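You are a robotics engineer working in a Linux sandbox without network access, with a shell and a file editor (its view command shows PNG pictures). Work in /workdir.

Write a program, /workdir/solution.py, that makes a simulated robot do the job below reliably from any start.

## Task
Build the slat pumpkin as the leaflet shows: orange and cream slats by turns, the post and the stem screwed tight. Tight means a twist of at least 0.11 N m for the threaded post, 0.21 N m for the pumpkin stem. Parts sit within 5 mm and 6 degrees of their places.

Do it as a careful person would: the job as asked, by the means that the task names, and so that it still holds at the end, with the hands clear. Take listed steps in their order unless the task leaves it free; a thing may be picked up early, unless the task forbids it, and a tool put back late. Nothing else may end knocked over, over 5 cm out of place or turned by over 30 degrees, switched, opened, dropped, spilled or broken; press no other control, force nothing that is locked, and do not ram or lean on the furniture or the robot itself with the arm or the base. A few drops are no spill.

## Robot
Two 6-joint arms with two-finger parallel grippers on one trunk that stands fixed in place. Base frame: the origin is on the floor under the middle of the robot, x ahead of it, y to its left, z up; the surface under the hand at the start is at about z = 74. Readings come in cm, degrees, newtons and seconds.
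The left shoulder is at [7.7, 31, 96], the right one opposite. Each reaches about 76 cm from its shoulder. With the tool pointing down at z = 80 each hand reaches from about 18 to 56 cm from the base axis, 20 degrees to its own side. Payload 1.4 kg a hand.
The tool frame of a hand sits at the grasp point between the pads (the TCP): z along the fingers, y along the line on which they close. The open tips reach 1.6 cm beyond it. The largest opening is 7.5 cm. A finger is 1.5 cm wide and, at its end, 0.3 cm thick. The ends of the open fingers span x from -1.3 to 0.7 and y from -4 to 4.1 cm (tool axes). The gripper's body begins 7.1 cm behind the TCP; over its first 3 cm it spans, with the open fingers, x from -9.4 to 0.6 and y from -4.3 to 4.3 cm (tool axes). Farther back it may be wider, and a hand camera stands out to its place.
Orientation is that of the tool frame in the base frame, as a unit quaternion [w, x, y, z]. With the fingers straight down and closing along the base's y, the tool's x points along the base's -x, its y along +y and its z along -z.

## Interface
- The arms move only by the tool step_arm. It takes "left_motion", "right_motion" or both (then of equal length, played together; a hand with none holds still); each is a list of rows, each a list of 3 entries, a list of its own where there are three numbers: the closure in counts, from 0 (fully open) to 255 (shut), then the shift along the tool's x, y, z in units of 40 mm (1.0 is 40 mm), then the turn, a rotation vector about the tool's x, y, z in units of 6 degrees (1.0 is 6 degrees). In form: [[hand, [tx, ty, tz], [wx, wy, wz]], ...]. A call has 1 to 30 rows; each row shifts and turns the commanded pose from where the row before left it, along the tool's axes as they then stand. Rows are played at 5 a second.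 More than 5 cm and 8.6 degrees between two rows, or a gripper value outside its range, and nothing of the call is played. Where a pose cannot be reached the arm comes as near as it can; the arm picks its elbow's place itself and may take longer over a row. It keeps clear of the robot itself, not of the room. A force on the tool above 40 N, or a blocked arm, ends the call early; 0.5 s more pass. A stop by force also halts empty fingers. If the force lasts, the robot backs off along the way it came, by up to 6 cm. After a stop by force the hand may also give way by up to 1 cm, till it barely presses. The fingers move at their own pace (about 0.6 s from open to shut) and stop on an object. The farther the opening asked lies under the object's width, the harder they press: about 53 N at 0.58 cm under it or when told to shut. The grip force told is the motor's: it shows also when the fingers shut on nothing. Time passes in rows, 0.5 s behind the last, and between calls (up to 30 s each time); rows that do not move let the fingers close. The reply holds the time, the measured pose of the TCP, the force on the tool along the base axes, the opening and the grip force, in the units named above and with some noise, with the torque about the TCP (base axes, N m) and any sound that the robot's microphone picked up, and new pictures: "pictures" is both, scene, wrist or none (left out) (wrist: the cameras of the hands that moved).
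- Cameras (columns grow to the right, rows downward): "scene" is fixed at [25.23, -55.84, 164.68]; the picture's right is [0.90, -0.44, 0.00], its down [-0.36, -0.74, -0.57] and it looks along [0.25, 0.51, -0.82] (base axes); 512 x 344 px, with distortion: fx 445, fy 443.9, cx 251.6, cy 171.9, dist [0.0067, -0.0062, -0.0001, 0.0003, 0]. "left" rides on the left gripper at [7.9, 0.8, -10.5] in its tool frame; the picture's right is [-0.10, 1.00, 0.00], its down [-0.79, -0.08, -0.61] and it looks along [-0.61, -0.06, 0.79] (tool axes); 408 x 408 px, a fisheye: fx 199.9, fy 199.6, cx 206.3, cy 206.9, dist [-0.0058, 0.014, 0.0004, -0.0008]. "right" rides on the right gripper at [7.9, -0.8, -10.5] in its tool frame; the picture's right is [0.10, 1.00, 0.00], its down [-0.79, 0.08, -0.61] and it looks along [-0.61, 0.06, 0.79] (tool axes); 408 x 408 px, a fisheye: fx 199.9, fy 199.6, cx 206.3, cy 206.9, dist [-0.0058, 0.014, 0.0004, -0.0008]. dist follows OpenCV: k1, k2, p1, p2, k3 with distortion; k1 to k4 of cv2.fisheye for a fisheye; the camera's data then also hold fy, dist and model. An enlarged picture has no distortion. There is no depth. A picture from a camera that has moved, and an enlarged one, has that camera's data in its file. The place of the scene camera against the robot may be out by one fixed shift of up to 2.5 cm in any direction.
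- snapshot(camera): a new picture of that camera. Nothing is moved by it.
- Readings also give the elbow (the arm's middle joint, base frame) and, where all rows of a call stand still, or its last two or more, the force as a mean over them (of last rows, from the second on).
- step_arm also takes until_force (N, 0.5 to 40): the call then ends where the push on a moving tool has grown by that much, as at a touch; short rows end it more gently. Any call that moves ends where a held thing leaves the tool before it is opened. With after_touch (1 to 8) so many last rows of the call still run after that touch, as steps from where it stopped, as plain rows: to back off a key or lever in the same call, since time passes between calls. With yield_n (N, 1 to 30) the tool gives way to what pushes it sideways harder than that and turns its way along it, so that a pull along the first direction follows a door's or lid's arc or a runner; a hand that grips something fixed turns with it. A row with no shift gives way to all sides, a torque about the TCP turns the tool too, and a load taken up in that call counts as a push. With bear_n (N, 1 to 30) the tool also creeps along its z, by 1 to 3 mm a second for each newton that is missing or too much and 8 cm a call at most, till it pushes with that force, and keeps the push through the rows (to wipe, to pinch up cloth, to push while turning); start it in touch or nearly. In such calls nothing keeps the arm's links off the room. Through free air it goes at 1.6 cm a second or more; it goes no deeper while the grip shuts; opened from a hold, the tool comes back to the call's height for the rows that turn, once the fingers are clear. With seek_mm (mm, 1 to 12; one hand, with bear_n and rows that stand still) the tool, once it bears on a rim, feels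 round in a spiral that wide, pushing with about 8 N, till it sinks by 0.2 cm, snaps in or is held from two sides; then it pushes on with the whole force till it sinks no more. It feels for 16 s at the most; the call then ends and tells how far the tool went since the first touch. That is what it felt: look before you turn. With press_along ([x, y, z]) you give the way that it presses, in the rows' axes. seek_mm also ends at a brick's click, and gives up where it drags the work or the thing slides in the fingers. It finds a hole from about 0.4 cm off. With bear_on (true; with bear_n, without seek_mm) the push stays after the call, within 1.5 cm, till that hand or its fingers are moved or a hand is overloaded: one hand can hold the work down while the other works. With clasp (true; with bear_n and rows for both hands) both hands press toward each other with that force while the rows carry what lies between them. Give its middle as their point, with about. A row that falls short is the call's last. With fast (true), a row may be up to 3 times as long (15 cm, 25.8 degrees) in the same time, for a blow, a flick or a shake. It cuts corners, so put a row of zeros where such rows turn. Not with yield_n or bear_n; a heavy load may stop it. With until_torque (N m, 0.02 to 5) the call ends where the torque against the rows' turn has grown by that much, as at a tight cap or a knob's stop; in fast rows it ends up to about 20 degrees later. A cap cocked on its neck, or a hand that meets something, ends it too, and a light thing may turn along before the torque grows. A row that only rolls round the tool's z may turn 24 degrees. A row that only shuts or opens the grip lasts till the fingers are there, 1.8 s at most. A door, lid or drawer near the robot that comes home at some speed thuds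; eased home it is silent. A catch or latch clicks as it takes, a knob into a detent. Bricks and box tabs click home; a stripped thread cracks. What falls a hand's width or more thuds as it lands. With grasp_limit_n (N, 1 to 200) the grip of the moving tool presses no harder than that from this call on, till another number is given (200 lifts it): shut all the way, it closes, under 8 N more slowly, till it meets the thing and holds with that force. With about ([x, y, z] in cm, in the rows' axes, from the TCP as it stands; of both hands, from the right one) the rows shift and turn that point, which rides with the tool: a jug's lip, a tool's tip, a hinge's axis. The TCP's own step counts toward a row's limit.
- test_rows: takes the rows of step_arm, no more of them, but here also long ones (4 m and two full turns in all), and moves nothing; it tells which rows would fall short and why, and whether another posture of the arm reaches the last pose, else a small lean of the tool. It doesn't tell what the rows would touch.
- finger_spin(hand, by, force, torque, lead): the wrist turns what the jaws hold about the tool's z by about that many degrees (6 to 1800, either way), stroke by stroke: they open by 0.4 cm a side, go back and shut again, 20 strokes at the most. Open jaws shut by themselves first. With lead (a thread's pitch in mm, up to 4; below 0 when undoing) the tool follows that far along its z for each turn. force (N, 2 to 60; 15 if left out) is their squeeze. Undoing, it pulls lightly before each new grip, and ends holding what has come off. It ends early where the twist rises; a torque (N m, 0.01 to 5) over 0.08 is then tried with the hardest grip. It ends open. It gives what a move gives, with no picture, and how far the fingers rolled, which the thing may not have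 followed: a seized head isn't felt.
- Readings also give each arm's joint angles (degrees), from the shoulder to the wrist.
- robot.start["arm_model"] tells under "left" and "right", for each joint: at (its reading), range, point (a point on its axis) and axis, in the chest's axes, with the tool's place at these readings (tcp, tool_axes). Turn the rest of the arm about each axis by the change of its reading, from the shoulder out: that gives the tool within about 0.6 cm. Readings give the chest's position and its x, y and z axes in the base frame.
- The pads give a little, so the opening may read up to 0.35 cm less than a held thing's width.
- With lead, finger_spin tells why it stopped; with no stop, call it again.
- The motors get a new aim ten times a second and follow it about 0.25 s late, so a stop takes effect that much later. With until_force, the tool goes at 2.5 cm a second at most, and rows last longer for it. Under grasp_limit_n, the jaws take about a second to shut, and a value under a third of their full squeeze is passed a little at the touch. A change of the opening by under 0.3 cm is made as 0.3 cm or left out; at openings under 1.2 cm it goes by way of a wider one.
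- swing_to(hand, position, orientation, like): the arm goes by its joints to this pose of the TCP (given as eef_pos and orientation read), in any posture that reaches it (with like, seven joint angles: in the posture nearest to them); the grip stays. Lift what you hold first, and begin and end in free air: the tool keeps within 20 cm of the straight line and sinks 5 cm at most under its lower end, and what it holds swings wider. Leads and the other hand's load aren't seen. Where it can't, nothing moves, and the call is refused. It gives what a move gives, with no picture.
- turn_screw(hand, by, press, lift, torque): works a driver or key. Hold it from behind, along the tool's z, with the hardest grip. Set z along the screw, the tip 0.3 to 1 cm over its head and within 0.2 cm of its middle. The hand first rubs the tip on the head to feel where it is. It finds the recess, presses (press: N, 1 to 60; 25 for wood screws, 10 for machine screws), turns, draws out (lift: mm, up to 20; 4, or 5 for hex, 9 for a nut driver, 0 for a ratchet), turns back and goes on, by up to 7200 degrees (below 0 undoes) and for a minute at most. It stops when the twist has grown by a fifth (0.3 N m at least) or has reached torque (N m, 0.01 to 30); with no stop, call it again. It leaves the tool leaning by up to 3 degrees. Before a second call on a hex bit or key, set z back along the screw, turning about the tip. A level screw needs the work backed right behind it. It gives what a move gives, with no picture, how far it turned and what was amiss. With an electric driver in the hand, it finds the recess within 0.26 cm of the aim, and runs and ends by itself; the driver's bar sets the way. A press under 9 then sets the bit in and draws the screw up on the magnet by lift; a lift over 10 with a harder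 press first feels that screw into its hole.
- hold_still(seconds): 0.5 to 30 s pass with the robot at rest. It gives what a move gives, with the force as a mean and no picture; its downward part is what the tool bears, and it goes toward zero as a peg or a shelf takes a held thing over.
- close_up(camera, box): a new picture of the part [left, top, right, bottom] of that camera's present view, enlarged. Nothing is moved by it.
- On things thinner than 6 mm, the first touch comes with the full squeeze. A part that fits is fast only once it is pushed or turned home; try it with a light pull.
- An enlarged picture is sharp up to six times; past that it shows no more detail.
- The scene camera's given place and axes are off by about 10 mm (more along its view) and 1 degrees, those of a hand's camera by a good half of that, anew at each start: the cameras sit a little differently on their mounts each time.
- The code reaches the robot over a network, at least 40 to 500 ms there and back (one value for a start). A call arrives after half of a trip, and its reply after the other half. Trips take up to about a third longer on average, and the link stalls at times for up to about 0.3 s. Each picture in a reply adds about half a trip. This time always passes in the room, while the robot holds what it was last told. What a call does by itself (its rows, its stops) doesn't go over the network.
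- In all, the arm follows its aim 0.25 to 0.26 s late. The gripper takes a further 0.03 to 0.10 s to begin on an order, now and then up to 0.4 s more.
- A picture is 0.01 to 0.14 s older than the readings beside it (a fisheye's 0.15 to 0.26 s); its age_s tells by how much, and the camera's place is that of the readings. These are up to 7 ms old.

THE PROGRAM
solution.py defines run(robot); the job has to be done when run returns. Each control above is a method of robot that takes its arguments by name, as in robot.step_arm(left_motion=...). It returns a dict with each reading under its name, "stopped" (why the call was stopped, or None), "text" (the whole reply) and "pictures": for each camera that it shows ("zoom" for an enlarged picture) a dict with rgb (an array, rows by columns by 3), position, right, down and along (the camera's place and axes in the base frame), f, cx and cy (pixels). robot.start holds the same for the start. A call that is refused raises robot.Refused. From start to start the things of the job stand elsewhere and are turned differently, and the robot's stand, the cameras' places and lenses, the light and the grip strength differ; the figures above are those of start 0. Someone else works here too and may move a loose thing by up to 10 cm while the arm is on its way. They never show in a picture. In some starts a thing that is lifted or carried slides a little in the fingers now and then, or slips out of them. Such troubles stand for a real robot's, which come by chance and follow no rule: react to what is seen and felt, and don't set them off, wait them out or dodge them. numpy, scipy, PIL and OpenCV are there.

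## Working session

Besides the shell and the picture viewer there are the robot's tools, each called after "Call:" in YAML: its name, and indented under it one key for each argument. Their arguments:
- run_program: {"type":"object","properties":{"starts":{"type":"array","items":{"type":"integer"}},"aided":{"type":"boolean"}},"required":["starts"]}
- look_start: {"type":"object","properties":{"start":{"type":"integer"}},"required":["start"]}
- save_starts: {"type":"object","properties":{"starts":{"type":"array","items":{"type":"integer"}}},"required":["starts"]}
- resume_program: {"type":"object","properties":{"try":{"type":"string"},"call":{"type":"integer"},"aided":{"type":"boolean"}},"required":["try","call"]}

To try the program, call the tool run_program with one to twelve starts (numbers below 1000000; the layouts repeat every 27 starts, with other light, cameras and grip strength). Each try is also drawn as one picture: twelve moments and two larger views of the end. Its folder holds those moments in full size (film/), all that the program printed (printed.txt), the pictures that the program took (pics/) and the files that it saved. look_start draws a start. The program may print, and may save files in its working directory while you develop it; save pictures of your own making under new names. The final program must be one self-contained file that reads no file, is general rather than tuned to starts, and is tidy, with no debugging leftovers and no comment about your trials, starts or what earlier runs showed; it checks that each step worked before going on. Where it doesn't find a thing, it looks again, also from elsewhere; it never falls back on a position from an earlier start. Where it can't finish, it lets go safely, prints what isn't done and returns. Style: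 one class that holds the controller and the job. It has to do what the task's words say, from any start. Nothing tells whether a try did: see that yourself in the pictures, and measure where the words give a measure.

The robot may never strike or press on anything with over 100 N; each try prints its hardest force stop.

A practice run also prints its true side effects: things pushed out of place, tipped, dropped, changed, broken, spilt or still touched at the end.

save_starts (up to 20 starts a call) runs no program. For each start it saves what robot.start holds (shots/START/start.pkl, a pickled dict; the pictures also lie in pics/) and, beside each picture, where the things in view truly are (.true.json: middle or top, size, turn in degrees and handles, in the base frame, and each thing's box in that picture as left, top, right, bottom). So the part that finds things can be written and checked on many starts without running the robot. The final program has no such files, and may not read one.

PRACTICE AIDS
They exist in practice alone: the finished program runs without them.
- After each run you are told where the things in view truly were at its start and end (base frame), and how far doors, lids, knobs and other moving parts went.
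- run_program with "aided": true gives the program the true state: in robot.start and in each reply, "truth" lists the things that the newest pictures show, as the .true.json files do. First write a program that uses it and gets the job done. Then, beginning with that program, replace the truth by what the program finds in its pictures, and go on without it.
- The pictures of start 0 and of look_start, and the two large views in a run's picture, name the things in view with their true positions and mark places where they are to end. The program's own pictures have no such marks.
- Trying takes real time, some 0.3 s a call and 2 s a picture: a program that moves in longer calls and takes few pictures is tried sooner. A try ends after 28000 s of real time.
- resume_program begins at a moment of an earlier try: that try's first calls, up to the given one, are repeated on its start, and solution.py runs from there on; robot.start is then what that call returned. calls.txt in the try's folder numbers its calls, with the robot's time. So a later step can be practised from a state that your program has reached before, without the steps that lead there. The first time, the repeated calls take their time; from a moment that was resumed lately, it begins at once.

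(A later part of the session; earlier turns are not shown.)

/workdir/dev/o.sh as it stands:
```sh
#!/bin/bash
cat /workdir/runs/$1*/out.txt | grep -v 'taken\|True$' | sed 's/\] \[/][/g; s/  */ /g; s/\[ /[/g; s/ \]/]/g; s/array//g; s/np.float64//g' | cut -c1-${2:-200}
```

```bash
cd /workdir/dev; f(){ ./o.sh $1 90 | awk -v a=$2 -v b=$3 '{n=substr($1,2)+0} n>=a && n<=b' | sed 's/^\[\([0-9]*\) [0-9]*\]/\1/'; echo; }; f 030_start2 237 249; f 030_start8 327 337; f 030_start8 438 454; f 030_start8 488 504
```

```text
237 held True tab [-0.08 -0. 0.01][0.04 0.43 0.01]
237 disc (([31.67, -0.64, 76.57]), ([-0.52, 0.22, 15.49]))
238 . [-0.24 0.45 1.35][5.9 10.2 -0.1] F [0.2 0.5 -0.5]
239 . [-0.11 0.11 0.32][5.8 10.1 0.4] F [0. 0.4 -3.]
240 . [0.02 0.23 1.09][5.8 9.7 0.2] F [0.5 -0.1 3.3]
241 . [-0.33 0.22 0.19][5.9 10.4 -0.] F [-1. 1.1 -6.8]
242 . [-0.06 0.08 1.2][5.6 9.8 0.5] F [0.8 -0.2 3.9]
243 . [-0.17 0.18 0.2][6.1 10.3 0.1] F [-0.8 0.9 -5.6]
244 . [-0.2 0.04 0.16][5.9 10.4 0.2] F [-0.4 -0.2 -6.1]
245 . [-0.15 -0.08 0.15][5.7 10.5 0.1] F [-0.2 -0.7 -6.3]
246 . [-0.2 -0.23 0.13][5.5 10.5 0.2] F [-0. -1.2 -6.2]
247 . [-0.16 -0.33 0.11][5.3 10.5 0.1] F [0.1 -1.7 -6.4]
248 . [-0.17 -0.44 0.1][5.2 10.5 0.3] F [0.3 -2.2 -6.2]
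249 . [0.15 -1.94 -0.59][2.5 9.9 0.1] F [0.5 -2.2 -4.8]
249 INSERT -1 False

327 held True tab [-0.18 -0.02 0.02][-0.06 0.9 0.]
327 disc (([31.58, 0.43, 76.25]), ([0.09, -0.09, 14.29]))
328 . [-0.07 -0.13 1.41][-5.4 10.2 0.5] F [0.1 -0.7 -1.7]
329 . [-0.02 -0.17 0.56][-6. 9.8 -0.] F [-0.3 -0.7 -4.4]
330 . [-0.28 -0.27 1.43][-6.3 10. 0.2] F [-0. 0.4 2.7]
331 . [-0.27 -0.21 0.21][-6.2 9.8 -0.5] F [-0.2 -1.1 -5.8]
332 . [-0.21 -0.14 0.18][-6.3 9.7 -0.6] F [0.2 0.1 -5.9]
333 . [-0.19 0. 0.16][-6. 9.7 -0.6] F [0.3 0.6 -6.]
334 . [-0.15 0.16 0.14][-5.8 9.6 -0.6] F [0.4 1. -6.2]
335 . [-0.12 0.26 0.12][-5.6 9.6 -0.8] F [0.6 1.5 -6.3]
336 . [-0.09 0.39 0.11][-5.4 9.5 -0.8] F [0.7 2. -6.3]
337 . [0.16 1.9 -0.63][-3.1 9.2 -0.7] F [0.8 2.4 -4.]
337 INSERT 1 False

438 held True tab [-0.27 0.01 0.02][-0.06 1.26 0.]
438 disc (([29.66, 2.71, 76.32]), ([-0.05, 0.08, 19.03]))
439 . [-0. -0.13 1.32][5.5 9.9 -0.4] F [0.2 0.3 0.4]
440 . [-0.3 0.19 0.56][5.8 10.5 0.4] F [-0.6 1.2 -4.1]
441 . [-0.02 0.02 0.9][5.4 10. 0.5] F [1. -1.1 4.7]
442 . [0.03 0.36 0.17][6.3 10. 0.1] F [-0.6 2.3 -6.9]
443 . [-0.19 -0.08 1.03][5.5 10.3 0.1] F [0.3 -1. 4.1]
444 . [-0.13 0.3 0.11][6.3 10.1 0.2] F [-0.5 2. -6.3]
445 . [-0.24 0.12 0.07][6. 10.2 0.2] F [-0.1 0.9 -6.7]
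446 . [-0.13 0.05 0.08][5.9 10.2 0.1] F [-0. 0.4 -7.]
447 . [-0.23 -0.14 0.][5.6 10.3 0.3] F [0.3 -0.1 -6.7]
448 . [-0.32 -0.27 -0.01][5.6 10.4 0.3] F [0.6 -0.8 -6.3]
449 . [-0.28 -0.36 -0.02][5.4 10.5 0.3] F [0.7 -1.2 -6.6]
450 . [-0.27 -0.47 -0.01][5.2 10.5 0.3] F [0.8 -1.7 -6.9]
451 . [0.03 -0.21 0.][5.7 9.9 0.1] F [1.2 1.3 -8.1]
452 . [0.11 -0.47 0.06][-1.2 8.7 0.4] F [0.7 -0.3 -3.3]
453 . [0.14 -0.07 0.03][-0.3 0.2 0.7] F [1.2 1.4 -7.2]
454 . [0.06 -0.07 -0.01][-0.3 0.2 0.7] F [0.6 1.4 -8.7]
454 INSERT -1 False

488 held True tab [-0.68 -0.01 0.07][-0.05 3.32 0.]
488 disc (([29.6 , 2.95, 76.56]), ([0.1 , 0.01, 18.66]))
489 . [-0.32 -0.28 1.21][-5.7 10.6 -0.1] F [0.2 -0.1 1.6]
490 . [-0.1 -0.01 0.48][-5.5 9.8 -0.4] F [0.3 0.1 0.3]
491 . [-0.09 -0.26 1.3][-6. 9.9 -0.2] F [-0.7 -0. 2.1]
492 . [0.17 -0.18 0.26][-5.9 9.2 0.] F [1. -1.2 -5.]
493 . [-0.64 -0.13 0.98][-6. 10.3 0.3] F [-1.1 0.5 4.1]
494 . [0.02 -0.13 0.23][-6. 9.1 0.] F [0.7 -1. -4.9]
495 . [0.18 0.12 0.22][-5.8 8.9 0.1] F [0.9 -0.1 -5.7]
496 . [0.27 0.23 0.21][-5.5 8.8 -0.] F [1. 0.4 -5.6]
497 . [0.36 0.31 0.2][-5.4 8.6 -0.] F [1.1 0.9 -5.5]
498 . [0.46 0.4 0.2][-5.2 8.5 -0.] F [1.2 1.3 -5.5]
499 . [0.53 0.49 0.2][-5.1 8.4 -0.1] F [1.4 1.7 -5.6]
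500 . [0.63 0.64 0.19][-4.7 8.2 -0.] F [1.4 2.2 -5.4]
501 . [0.41 0.35 0.2][-5. 8.4 -0.2] F [2.1 -0.6 -6.5]
502 . [1.88 0.79 0.23][1. 6.8 0.7] F [0. -0.1 -2.3]
503 . [1.71 0.68 0.25][0.7 -3.2 0.8] F [1.4 -1.5 -5.8]
504 . [1.65 0.74 0.2][0.8 -3.1 0.8] F [0.7 -1.5 -7.2]
504 INSERT 1 False
```

```bash
cd /workdir/dev && wc -l [a-z]_*.py && cat mk.sh e23.py && cat a_head.py
```

```text
  498 a_head.py
  341 b_core.py
  128 c_disc.py
  261 d_parts.py
  151 e_slats.py
   34 f_job.py
  100 z_dev.py
 1513 total
#!/bin/bash
cd /workdir/dev; cat [a-y]_*.py z_dev.py "$@" > ../solution.py; cat [a-y]_*.py > sol.py; python3 -m py_compile ../solution.py
def job(d,first=0):
    for name,step in d.steps()[first:]:
        d.say('STEP',name); d.keep(); step()
        if d.robot.start.get('truth'): d.tell('disc','post')
    d.let_go(); print('done')
def run(robot): devrun(robot,job)
"""Builds the slat pumpkin: disc, post, five orange slats, five cream slats, leaf cap, stem.

Lengths are in cm and angles in degrees. Poses are 4 x 4 matrices in the base frame.
"""
from types import SimpleNamespace

import cv2
import numpy as np
from scipy.optimize import least_squares
from scipy.spatial.transform import Rotation

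# The arms.
JOINTS = [0, 1, 3, 4, 5, 6]                                 # the real ones among the seven readings
FRICTION = np.array([0.27, 0.8, 0.65, 0.65, 0.66, 0.45])    # how far a moving joint trails its aim
STIFFNESS = np.array([1.4, 1.4, 1.4, 0.175, 0.175, 0.175])  # N m for a degree between aim and motor
SLACK = np.array([0.16, 0.07, 0.02, 0.02, 0.06, 0.05])      # how far a link trails its motor
FINGER_END = (0.68, 0.16, 1.58)                             # tool x, y beyond the pad, z
FINGER_HULL = [(x, y, z) for z, back, thick in ((1.7, -1.3, 0.4), (-7.0, -5.0, 2.2))
               for x in (back, 0.75) for y in (0.0, thick)]
CAMERA_PLACE = (7.92, 0.75, -10.46)                         # on the left hand; the right is mirrored
UP = np.array([0.0, 0.0, 1.0])

# The kit.
TABLE, TABLE_END = 74.0, 75.0                               # its height, and the x at which the leaflet stands
DISC_TOP = 76.4
DISC_RADIUS = 7.4
SLOT_INNER, SLOT_OUTER, SLOT_WIDTH = 2.38, 5.02, 0.64
POST_RADIUS, POST_LENGTH, STUD_RADIUS = 0.95, 13.0, 0.4
LOWER_STUD, UPPER_STUD = 1.2, 2.3                           # how far they stand out of the disc and the post
STUD_TIP = POST_LENGTH + UPPER_STUD
RACK_TOP, RACK_PITCH = 76.0, 4.1
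SLAT_CORNERS = [                                            # from the disc's axis and top, without the tab
    (1.12, 0.0), (6.32, 0.0), (7.32, 0.55), (8.17, 1.55), (8.82, 3.1), (9.22, 4.9), (9.32, 6.5), (9.17, 8.3),
    (8.72, 9.7), (8.12, 10.8), (7.32, 11.7), (6.42, 12.3), (5.52, 12.55), (4.62, 12.45), (3.72, 12.1),
    (3.02, 11.6), (1.9, 11.6), (1.9, 12.4), (1.57, 12.8), (1.12, 12.8)]
TAB_CORNER = np.array([4.85, 0.0, -1.3])                    # the outer end of the tab's underside
CAP_RADIUS, CAP_HEIGHT, CAP_HOLLOW, CAP_HOLE = 2.7, 2.2, 1.0, 0.45
LEAF_CORNERS = [(2.6, -0.6), (3.35, -1.45), (4.65, -1.6), (6.1, -0.8), (7.1, 0.0),
                (6.1, 0.8), (4.65, 1.6), (3.35, 1.45), (2.6, 0.6)]
STEM_PROFILE = [(1.5, 0.0), (1.5, 1.45), (1.3, 2.6), (1.3, 4.1), (1.42, 4.6), (1.22, 4.8)]

# The way of working.
WORK_SPOT, WORK_YAW = np.array([32.0, 0.0, DISC_TOP]), 18.0  # here the two hands reach all ten slots
LEFT_FIRST = [5, 6, 7, 1, 0, 9, 8, 2, 3, 4]                 # the slots, by how well the left hand reaches them
PECKS = [(0, 0)] * 3 + [(0.24, yaw) for yaw in (0, 180, 60, 240, 120, 300)]  # how far and which way from a stud
SLAT_GRIP, SLAT_PITCH = np.array([5.8, 0.0, 10.2]), 23.0    # where the fingers take a slat, and their lean
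HIGH = 99.0                                                 # a height at which a hand may cross the table
CLEAR = 93.0                                                # a height above all that stands on the table


def turn(vector):
    """The rotation matrix of a rotation vector."""
    return cv2.Rodrigues(np.radians(np.asarray(vector, float)))[0]


def turn_vector(rotation):
    return np.degrees(Rotation.from_matrix(rotation[:3, :3]).as_rotvec())


def frame(place=(0, 0, 0), rotation=None):
    pose = np.eye(4)
    pose[:3, 3] = place
    if rotation is not None:
        pose[:3, :3] = rotation
    return pose


def upright(place, yaw=0.0):
    return frame(place, turn([0, 0, yaw]))


def tool_pose(place, yaw, pitch):
    """Fingers down, leaning forward by pitch, with the camera looking along the heading yaw."""
    return frame(place, turn([0, 0, yaw]) @ turn([0, -pitch, 0]) @ np.diag([-1.0, 1.0, -1.0]))


def inverse(pose):
    return frame(-pose[:3, :3].T @ pose[:3, 3], pose[:3, :3].T)


def carry(pose, points):
    return np.asarray(points, float) @ pose[:3, :3].T + pose[:3, 3]


def shifted(pose, shift):
    return frame(pose[:3, 3] + shift, pose[:3, :3])


def turned(pose, vector, pivot):
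    """The pose turned about a point; both are given in the base frame."""
    rotation = turn(vector)
    return frame(pivot + rotation @ (pose[:3, 3] - pivot), rotation @ pose[:3, :3])


def nudged(pose, step):
    """The pose after a small shift and turn along its own axes."""
    return pose @ frame(step[:3], turn(step[3:]))


def gap(pose, goal):
    """The shift and the turn that lead from one pose to another, along the base axes."""
    return np.r_[goal[:3, 3] - pose[:3, 3], turn_vector(goal[:3, :3] @ pose[:3, :3].T)]


def heading(vector):
    return np.degrees(np.arctan2(vector[1], vector[0]))


def outward(yaw):
    return np.array([np.cos(np.radians(yaw)), np.sin(np.radians(yaw)), 0.0])


def wrap(angle, period=360.0):
    return (angle + period / 2) % period - period / 2


def length(vector):
    return float(np.linalg.norm(vector))


def circle(middle, radius, count=16):
    return np.asarray(middle, float) + radius * np.array([outward(a) for a in np.arange(count) * 360 / count])


def tool_at(arm, angles, jacobian=False):
    """Forward kinematics; on request also the tool's motion for a degree of each joint."""
    rotation, shift, axes, points = np.eye(3), np.zeros(3), [], []
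    for axis, point, change in zip(arm.axes, arm.points, angles - arm.rest):
        axes.append(rotation @ axis)
        points.append(rotation @ point + shift)
        rotation = rotation @ turn(axis * change)
        shift = points[-1] - rotation @ point
    pose = frame(shift, rotation) @ arm.rest_pose
    if not jacobian:
        return pose
    axes = np.array(axes)
    return pose, np.vstack([np.radians(np.cross(axes, pose[:3, 3] - np.array(points))).T, axes.T])


def angles_for(arm, goal, near):
    """Inverse kinematics; None where the pose is out of the arm's reach."""
    angles = np.array(near, float)
    for _ in range(40):
        pose, jacobian = tool_at(arm, angles, True)
        miss = gap(pose, goal)
        if np.abs(miss).max() < 1e-3:
            return angles
        step = np.linalg.solve(jacobian.T @ jacobian + 1e-4 * np.eye(6), jacobian.T @ miss)
        angles += step * min(1.0, 20 / np.abs(step).max())
        angles[2] = max(angles[2], 14.0)
    return None


def droop(arm, angles):
    """How far the hand's weight bends the two wrist joints past their motors."""
    pose, jacobian = tool_at(arm, angles, True)
    lever = pose[:3, :3] @ [-3.9, 0.0, -12.0]
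    sinking = -(np.degrees(jacobian[2]) + np.cross(jacobian[3:].T, lever)[:, 2])
    torque = 0.12 * sinking
    return np.array([0, 0, 0, 0.43, 0, 0]) * torque + np.array([0, 0, 0, 0.25, 0.16, 0]) * np.tanh(torque / 0.1)


def make_view(picture, pose=None):
    """A picture with its lens and the pose of its camera."""
    if pose is None:
        axes = np.array([picture['right'], picture['down'], picture['along']], float).T
        pose = frame(picture['position'], Rotation.from_matrix(axes).as_matrix())
    rgb = np.asarray(picture['rgb'], np.float32)
    return SimpleNamespace(
        rgb=rgb, hidden=np.zeros(rgb.shape[:2], np.uint8), pose=pose, model=picture.get('model'),
        focal=np.array([picture['f'], picture.get('fy', picture['f'])], float),
        centre=np.array([picture['cx'], picture['cy']], float),
        bend=np.array(picture.get('dist', [0, 0, 0, 0]), float))


def project(view, points):
    local = (np.asarray(points, float) - view.pose[:3, 3]) @ view.pose[:3, :3]
    k = view.bend
    if view.model == 'fisheye':
        aside = np.hypot(local[..., :1], local[..., 1:2]) + 1e-9
        angle = np.arctan2(aside, local[..., 2:])
        a = angle ** 2
        flat = local[..., :2] / aside * angle * (1 + a * (k[0] + a * (k[1] + a * (k[2] + a * k[3]))))
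    else:
        flat = local[..., :2] / np.maximum(local[..., 2:], 1e-3)
        a = np.minimum((flat ** 2).sum(-1, keepdims=True), 2.0)
        flat = flat * (1 + a * (k[0] + a * k[1]))
    return flat * view.focal + view.centre


def in_picture(view, pixels, margin=2):
    height, width = view.rgb.shape[:2]
    inside = ((pixels >= margin) & (pixels <= [width - 1 - margin, height - 1 - margin])).all(-1)
    if view.model == 'fisheye':
        inside &= np.linalg.norm(pixels - view.centre, axis=-1) < 1.08 * view.focal[0]
    return inside


def sample(image, pixels):
    flat = pixels.reshape(-1, 2).astype(np.float32)
    padded = np.vstack([flat, np.zeros((-len(flat) % 1024, 2), np.float32)]).reshape(-1, 1024, 2)
    values = cv2.remap(image, padded[..., 0], padded[..., 1], cv2.INTER_LINEAR, borderMode=cv2.BORDER_REPLICATE)
    return values.reshape((-1,) + image.shape[2:])[:len(flat)].reshape(pixels.shape[:-1] + image.shape[2:])


def level_grid(middle, half, step):
    """A square of points on a level plane, x along the rows and y along the columns."""
    marks = np.arange(-round(half / step), round(half / step) + 1) * step
    x, y = np.meshgrid(marks, marks, indexing='ij')
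    return np.asarray(middle, float) + np.stack([x, y, 0 * x], -1)


def slot_pattern(yaw, step, scale):
    grid = level_grid([0, 0, 0], 6.0, step) / scale
    radius = np.hypot(grid[..., 0], grid[..., 1])
    off = np.radians(wrap(np.degrees(np.arctan2(grid[..., 1], grid[..., 0])) - yaw, 36))
    along, across = radius * np.cos(off), np.abs(radius * np.sin(off))
    slots = (along > SLOT_INNER) & (along < SLOT_OUTER) & (across < SLOT_WIDTH / 2 + 0.03)
    slots = cv2.GaussianBlur(slots.astype(np.float32), (0, 0), 0.12 / step)
    face = (radius > 1.2) & (radius < 5.9)
    return ((slots - slots[face].mean()) * face).astype(np.float32)


def find_slots(view, middle, half, step=0.12):
    """Searches a level square for the disc's ten dark slots. Gives a score and the disc's pose."""
    grid = level_grid(middle, half + 6.0, step)
    pixels = project(view, grid)
    grey = sample(view.rgb.mean(-1), pixels)
    kernel = cv2.getStructuringElement(cv2.MORPH_ELLIPSE, (int(1.4 / step) | 1,) * 2)
    dark = np.clip(1 - (grey + 3) / (cv2.morphologyEx(grey, cv2.MORPH_CLOSE, kernel) + 3), 0, 0.6)
    dark = (dark * in_picture(view, pixels)).astype(np.float32)
    best, eye = (-1.0, None), view.pose[:3, 3]
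    for scale in (0.93, 1.0, 1.07):
        for yaw in np.arange(0.0, 36.0, 3.0):
            pattern = slot_pattern(yaw, step, scale)
            match = cv2.matchTemplate(dark, pattern, cv2.TM_CCORR) / np.maximum(pattern, 0).sum()
            row, column = np.unravel_index(match.argmax(), match.shape)
            if match[row, column] > best[0]:
                place = grid[row + len(pattern) // 2, column + len(pattern) // 2]
                best = float(match[row, column]), upright(eye + (place - eye) / scale, yaw)
    return best


def solid(rings, spacing=0.45):
    """The edges of a solid, given as level rings of corners that run counter-clockwise, from the bottom up.

    There is a row for each point on the edges, with its place, the way along the edge and the
    normals of the two faces that meet there.
    """
    rings = np.array(rings, float)
    sides, rises = np.roll(rings, -1, 1) - rings, rings[1:] - rings[:-1]
    walls = np.cross(sides[:-1], rises)
    walls /= np.linalg.norm(walls, axis=2, keepdims=True)
    faces = np.concatenate([0 * rings[:1] - UP, walls, 0 * rings[:1] + UP])
    rows = []

    def edge(start, span, first, second):
        count = max(1, round(length(span) / spacing))
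        rows.extend([start + span * (k + 0.5) / count, span / length(span), first, second] for k in range(count))

    for level, corner in np.ndindex(rings.shape[:2]):
        edge(rings[level, corner], sides[level, corner], faces[level, corner], faces[level + 1, corner])
        if level < len(walls):
            edge(rings[level, corner], rises[level, corner], walls[level, corner], walls[level, corner - 1])
    return np.array(rows)


def prism(corners, low, high, spacing=0.45):
    return solid([[(x, y, z) for x, y in corners] for z in (low, high)], spacing)


def rod(profile, sides=24, spacing=0.45):
    """The edges of a turned part, from its radius at each height."""
    return solid([circle([0, 0, z], radius, sides) for radius, z in profile], spacing)


def moved_edges(pose, edges):
    edges = edges @ pose[:3, :3].T
    edges[:, 0] += pose[:3, 3]
    return edges


def slot_edges(slots):
    """The rims of these slots of the disc, in the form that prism gives."""
    rows = []
    for slot in slots:
        rims = [([along, side * SLOT_WIDTH / 2, 0], [0, side, 0])
                for along in np.linspace(SLOT_INNER + 0.25, SLOT_OUTER - 0.25, 7) for side in (1, -1)]
        rims += [([along, across, 0], [side, 0, 0])
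                 for across in (-0.13, 0.0, 0.13) for along, side in ((SLOT_INNER, -1), (SLOT_OUTER, 1))]
        rows += [np.array([point, np.cross(way, UP), UP + 0.01 * np.array(way), -UP]) @ turn([0, 0, 36 * slot]).T
                 for point, way in rims]
    return np.array(rows)


def on_outline(edges, eye):
    """Which points of the edges lie on the thing's outline, seen from eye (in the thing's frame)."""
    rays = eye[..., None, :] - edges[:, 0]
    return (rays * edges[:, 2]).sum(-1) * (rays * edges[:, 3]).sum(-1) < 0


def tints(view):
    """Brightness, red against blue and green against both, on a scale that the light does not change."""
    red, green, blue = np.moveaxis(np.log(view.rgb + 14), -1, 0)
    return np.dstack([(red + green + blue) / 3, 1.2 * (red - blue), 2.0 * green - red - blue])


def cover(view, points):
    """Notes that the picture shows nothing but some other thing within the hull of these points."""
    local = (points - view.pose[:3, 3]) @ view.pose[:3, 2]
    pixels = project(view, points[local > 0.5])
    if len(pixels) > 2:
        hull = cv2.convexHull(np.round(np.clip(pixels, -5000, 5000)).astype(np.int32))
        cv2.fillConvexPoly(view.hidden, hull, 1)
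        cv2.polylines(view.hidden, [hull], True, 1, 5)


def in_sight(view, pixels, margin=3):
    columns, rows = np.moveaxis(np.clip(np.round(pixels), 0, np.array(view.hidden.shape[::-1]) - 1).astype(int), -1, 0)
    return in_picture(view, pixels, margin) & (view.hidden[rows, columns] == 0)


def outline_scores(view, edges, poses, blur):
    """For each pose, how well the thing's outline lies on edges of the picture (0 to 1)."""
    poses = np.asarray(poses)
    scale = view.focal[0] / np.median(np.linalg.norm(poses[:, :3, 3] - view.pose[:3, 3], axis=1))
    sigma = max(0.8, blur * scale)
    smooth = cv2.GaussianBlur(tints(view), (0, 0), sigma) * sigma * 2.5
    slopes = [np.gradient(smooth, axis=axis) for axis in (1, 0)]
    scores = []
    for part in np.array_split(poses, 1 + len(poses) * len(edges) // 400000):
        eyes = np.einsum('mi,mij->mj', view.pose[:3, 3] - part[:, :3, 3], part[:, :3, :3])
        which, edge = np.nonzero(on_outline(edges, eyes))
        points, tangents = np.einsum('nij,nkj->kni', part[which, :3, :3], edges[edge, :2])
        points += part[which, :3, 3]
        pixels = project(view, points)
        along = (project(view, points + 0.01 * tangents) - pixels) * 100 / scale
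        weight = np.linalg.norm(along, axis=1) + 1e-9
        x, y = (along / weight[:, None]).T[:, :, None]
        right, down = (sample(slope, pixels) for slope in slopes)
        step = np.linalg.norm(y * right - x * down, axis=1) - 1.5 * np.linalg.norm(x * right + y * down, axis=1)
        seen = weight * in_sight(view, pixels)
        total, whole = np.bincount(which, seen, len(part)), np.bincount(which, weight, len(part))
        scores.append(np.bincount(which, seen * np.tanh(np.maximum(step, 0) / 0.2), len(part))
                      / np.maximum(total, 0.35 * whole + 1e-9))
    return np.concatenate(scores)


def poses_about(pose, x=0.0, y=0.0, yaw=0.0, step=0.2, yaw_step=3.0):
    """Poses up to so far from this one along its own x and y and about its own z."""
    def marks(reach, step):
        return np.arange(-round(reach / step), round(reach / step) + 1) * step
    poses = np.array([pose @ upright([0, 0, 0], angle) for angle in marks(yaw, yaw_step)])
    shifts = np.array([[a, b, 0] for a in marks(x, step) for b in marks(y, step)]) @ pose[:3, :3].T
    poses = np.repeat(poses[None], len(shifts), 0)
    poses[:, :, :3, 3] += shifts[:, None]
    return poses.reshape(-1, 4, 4)


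def trace_edges(view, image, points, normals, tangents, reach):
    """Finds the nearest step in the image beside each point of an outline.

    A grey image has to grow brighter along the normal; in a colour image any step counts.
    Gives the pixels found, the outline's normals in the picture and the steps' heights.
    """
    pixels = project(view, points)
    along = project(view, points + 0.01 * tangents) - pixels
    along /= np.linalg.norm(along, axis=1, keepdims=True) + 1e-12
    across = np.c_[-along[:, 1], along[:, 0]]
    across *= np.where(((project(view, points + 0.01 * normals) - pixels) * across).sum(1) < 0, -1, 1)[:, None]
    marks = np.arange(-reach - 1, reach + 1.01, 0.5)
    spots = (pixels[:, None, None] + marks[None, :, None, None] * across[:, None, None]
             + np.array([-1.0, 0.0, 1.0])[None, None, :, None] * along[:, None, None])
    profile = sample(image, spots).mean(2)
    steps = profile[:, 2:] - profile[:, :-2]
    if steps.ndim == 3:
        steps = np.linalg.norm(steps, axis=2)
    marks = marks[1:-1]
    peak = np.clip((steps * np.exp(-0.5 * (marks / (1.2 * reach)) ** 2)).argmax(1), 1, len(marks) - 2)
    before, height, after = (steps[np.arange(len(peak)), peak + k] for k in (-1, 0, 1))
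    offset = marks[peak] + 0.5 * np.clip(0.5 * (before - after) / np.minimum(before - 2 * height + after, -1e-6), -1, 1)
    return pixels + offset[:, None] * across, across, np.maximum(height, 0)


def fit_outline(view, edges, guess, spread, reaches=(0.3, 0.2, 0.12, 0.12), pivot=(0, 0, 0), dark=False):
    """Fits a thing's pose to the edges in a picture.

    spread tells how far the pose may be from the guess, as a shift along and a turn about the
    thing's own axes at the pivot; dark, that the thing is darker than what lies around it. Gives
    the pose, the share of its outline that lies on an edge and the doubt left in each of the six ways.
    """
    spread, back = np.asarray(spread, float), frame(-np.asarray(pivot, float))
    guess, edges = guess @ frame(pivot), moved_edges(back, edges)
    image = cv2.GaussianBlur(view.rgb.mean(-1) if dark else view.rgb, (0, 0), 0.7)
    change, share, information = np.zeros(6), 0.0, np.zeros((6, 6))
    for reach in reaches:
        pose = nudged(guess, change)
        outline = edges[on_outline(edges, carry(inverse(pose), view.pose[:3, 3]))]
        outline = outline[in_sight(view, project(view, carry(pose, outline[:, 0])), 5)]
        if len(outline) < 8:
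            return pose @ back, 0.0, spread
        points, placed = outline[:, 0], carry(pose, outline[:, 0])
        reach = max(2, round(reach * view.focal[0] / np.median(np.linalg.norm(placed - view.pose[:3, 3], axis=1))))
        normals, tangents = (outline[:, 2] + outline[:, 3]) @ pose[:3, :3].T, outline[:, 1] @ pose[:3, :3].T
        found, across, height = trace_edges(view, image, placed, normals, tangents, reach)
        trust = np.clip(height / (np.percentile(height, 60 if dark else 40) + 1e-6), 0, 1) ** 2

        def misses(step):
            return ((project(view, carry(nudged(guess, step), points)) - found) * across).sum(1)

        for _ in range(4):
            miss = misses(change)
            jacobian = np.array([(misses(change + 1e-3 * e) - miss) / 1e-3 for e in np.eye(6)]).T
            weight = trust / (1 + (miss / max(0.5, reach / 4)) ** 2)
            information = jacobian.T @ (jacobian * weight[:, None]) + np.diag(spread ** -2)
            change = change - np.linalg.solve(information, jacobian.T @ (weight * miss) + change / spread ** 2)
        share = float(((np.abs(misses(change)) < max(1.0, reach / 4)) & (trust > 0.05)).mean())
    return nudged(guess, change) @ back, share, np.sqrt(np.diag(np.linalg.inv(information)))


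def finger_ends(view):
    """The pixels of the two open fingers' ends in an enlarged picture, or None."""
    grey = cv2.GaussianBlur(view.rgb.mean(-1), (0, 0), 0.8)[:200]
    grey = cv2.resize(grey, None, fx=4, fy=4, interpolation=cv2.INTER_CUBIC)
    ends = []
    for start in (0, grey.shape[1] // 2):
        half = grey[:, start:start + grey.shape[1] // 2]
        finger, ground = np.percentile(half[-80:], 5), np.median(half[:half.shape[0] // 2])
        if ground < 1.25 * finger:
            return None
        _, labels, stats, _ = cv2.connectedComponentsWithStats((half < (finger + ground) / 2).astype(np.uint8))
        rows, columns = np.nonzero(labels == 1 + stats[1:, cv2.CC_STAT_AREA].argmax())
        end = rows < rows.min() + 12
        if rows.min() == 0 or np.ptp(columns[end]) > 80:
            return None
        ends.append([(start + columns[end].mean() + 0.5) / 4 - 0.5, (rows.min() + 0.5) / 4 - 0.5])
    return np.array(ends)


SLAT_EDGES = moved_edges(frame(rotation=turn([90, 0, 0])), prism(SLAT_CORNERS, -0.3, 0.3, 0.6))
SLAT_FOOT_EDGES = prism([(1.12, -0.3), (1.3, -0.3), (1.3, 0.3), (1.12, 0.3)], 0, 12.8, 0.08)
SLAT_FOOT_EDGES = SLAT_FOOT_EDGES[(SLAT_FOOT_EDGES[:, 0, 2] < 0.9) & (SLAT_FOOT_EDGES[:, 0, 0] < 1.31)]
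DISC_EDGES = rod([(DISC_RADIUS, TABLE - DISC_TOP), (DISC_RADIUS, -0.2)], 48, 1.0)
POST_EDGES = np.vstack([rod([(POST_RADIUS, 0), (POST_RADIUS, POST_LENGTH)]),
                        rod([(STUD_RADIUS, POST_LENGTH), (STUD_RADIUS, POST_LENGTH + UPPER_STUD)])])
STEM_EDGES = moved_edges(upright([0, 0, 0], 22.5), rod(STEM_PROFILE, 8, 0.3))
CAP_EDGES = np.vstack([rod([(CAP_RADIUS, 0), (CAP_RADIUS, CAP_HEIGHT - 0.1), (CAP_RADIUS - 0.1, CAP_HEIGHT)], 40)] + [
    prism(np.array(LEAF_CORNERS) * side, CAP_HEIGHT - 0.42, CAP_HEIGHT - 0.1) for side in (1, -1)])
STUD_EDGES = np.vstack([rod([(POST_RADIUS, POST_LENGTH - 0.1), (POST_RADIUS, POST_LENGTH)]),
                        rod([(STUD_RADIUS, POST_LENGTH), (STUD_RADIUS, STUD_TIP - 0.1), (0.3, STUD_TIP)], 16, 0.15)])
SHOULDER_EDGES = np.vstack([moved_edges(upright([0, 0, 0], 36 * slot), SLAT_EDGES[SLAT_EDGES[:, 0, 2] > 11.0])
                            for slot in range(10)])
CAP_SEAT = frame([0, 0, POST_LENGTH - CAP_HOLLOW])

# The loose parts: their edges, and those that show before they are picked up; their tints against
# the table's, and points that show them; the turns in which they look different; the height at
# which they stand; the height of the grip, the fingers' opening for it and their width in it.
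POST = SimpleNamespace(name='post', edges=POST_EDGES, shown=POST_EDGES[POST_EDGES[:, 0, 2] > 3.2],
                       tint=(-0.15, 0.45, 0.07), probes=[(0, 0, 5), (0, 0, 8), (0, 0, 11)], turns=[0],
                       level=TABLE + 0.6, grip=12.7, opening=4.5, width=1.8, mouth=0.0)
CAP = SimpleNamespace(name='cap', edges=CAP_EDGES, shown=CAP_EDGES,
                      tint=(-0.35, 0.12, 0.67), probes=circle([0, 0, CAP_HEIGHT], 1.7, 5), turns=range(0, 180, 6),
                      level=TABLE, grip=2.2, opening=7.5, width=5.25, mouth=CAP_HOLLOW)
STEM = SimpleNamespace(name='stem', edges=STEM_EDGES, shown=STEM_EDGES,
                       tint=(-0.75, 0.34, -0.04), probes=[(0, 0, 1), (0, 0, 2.5), (0, 0, 4)], turns=[0, 15, 30],
                       level=TABLE, grip=3.9, opening=5.0, width=2.5, mouth=0.0)


def locate(view, part, middle, half):
    """Searches a square of the table for a standing part. Gives its pose, or None."""
    places = level_grid([middle[0], middle[1], part.level], half, 0.3).reshape(-1, 3)
    image = cv2.GaussianBlur(tints(view), (0, 0), 1.0)
    around = project(view, level_grid([middle[0], middle[1], TABLE], half + 8, 0.5).reshape(-1, 3))
    around = sample(image, around[in_sight(view, around)])
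    if len(around) < 30:
        return None
    table = np.median(around[around[:, 1] <= np.median(around[:, 1])], axis=0)
    pixels = project(view, places[:, None] + part.probes)
    likeness = np.exp(-0.5 * (((sample(image, pixels) - table - part.tint) / [0.4, 0.2, 0.2]) ** 2).sum(-1))
    likeness = (likeness * in_sight(view, pixels)).mean(1) * (places[:, 0] < TABLE_END)
    likely = np.argsort(-likeness)[:12000 // len(part.turns)]
    likely = likely[likeness[likely] > 0.3]
    if not len(likely):
        return None
    poses = np.array([upright(place, yaw) for place in places[likely] for yaw in part.turns])
    scores = outline_scores(view, part.shown, poses, 0.13) * np.repeat(likeness[likely], len(part.turns)) ** 0.3
    pose, share, _ = fit_outline(view, part.shown, poses[scores.argmax()], [0.5, 0.5, 0.2, 0.4, 0.4, 6])
    return pose if share > 0.5 and outline_scores(view, part.shown, [pose], 0.13)[0] > 0.5 else None


def slat_redness(view, pose):
    """Tells orange from cream, by the narrow faces along the slat's top."""
    pixels = project(view, carry(pose, [[x, 0, z] for x, z in SLAT_CORNERS[10:]]))
    return float(np.median(sample(tints(view), pixels)[:, 1]))


def closure_for(width):
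    return int(round(np.clip(255 * (1 - width / 7.5), 0, 255)))
```

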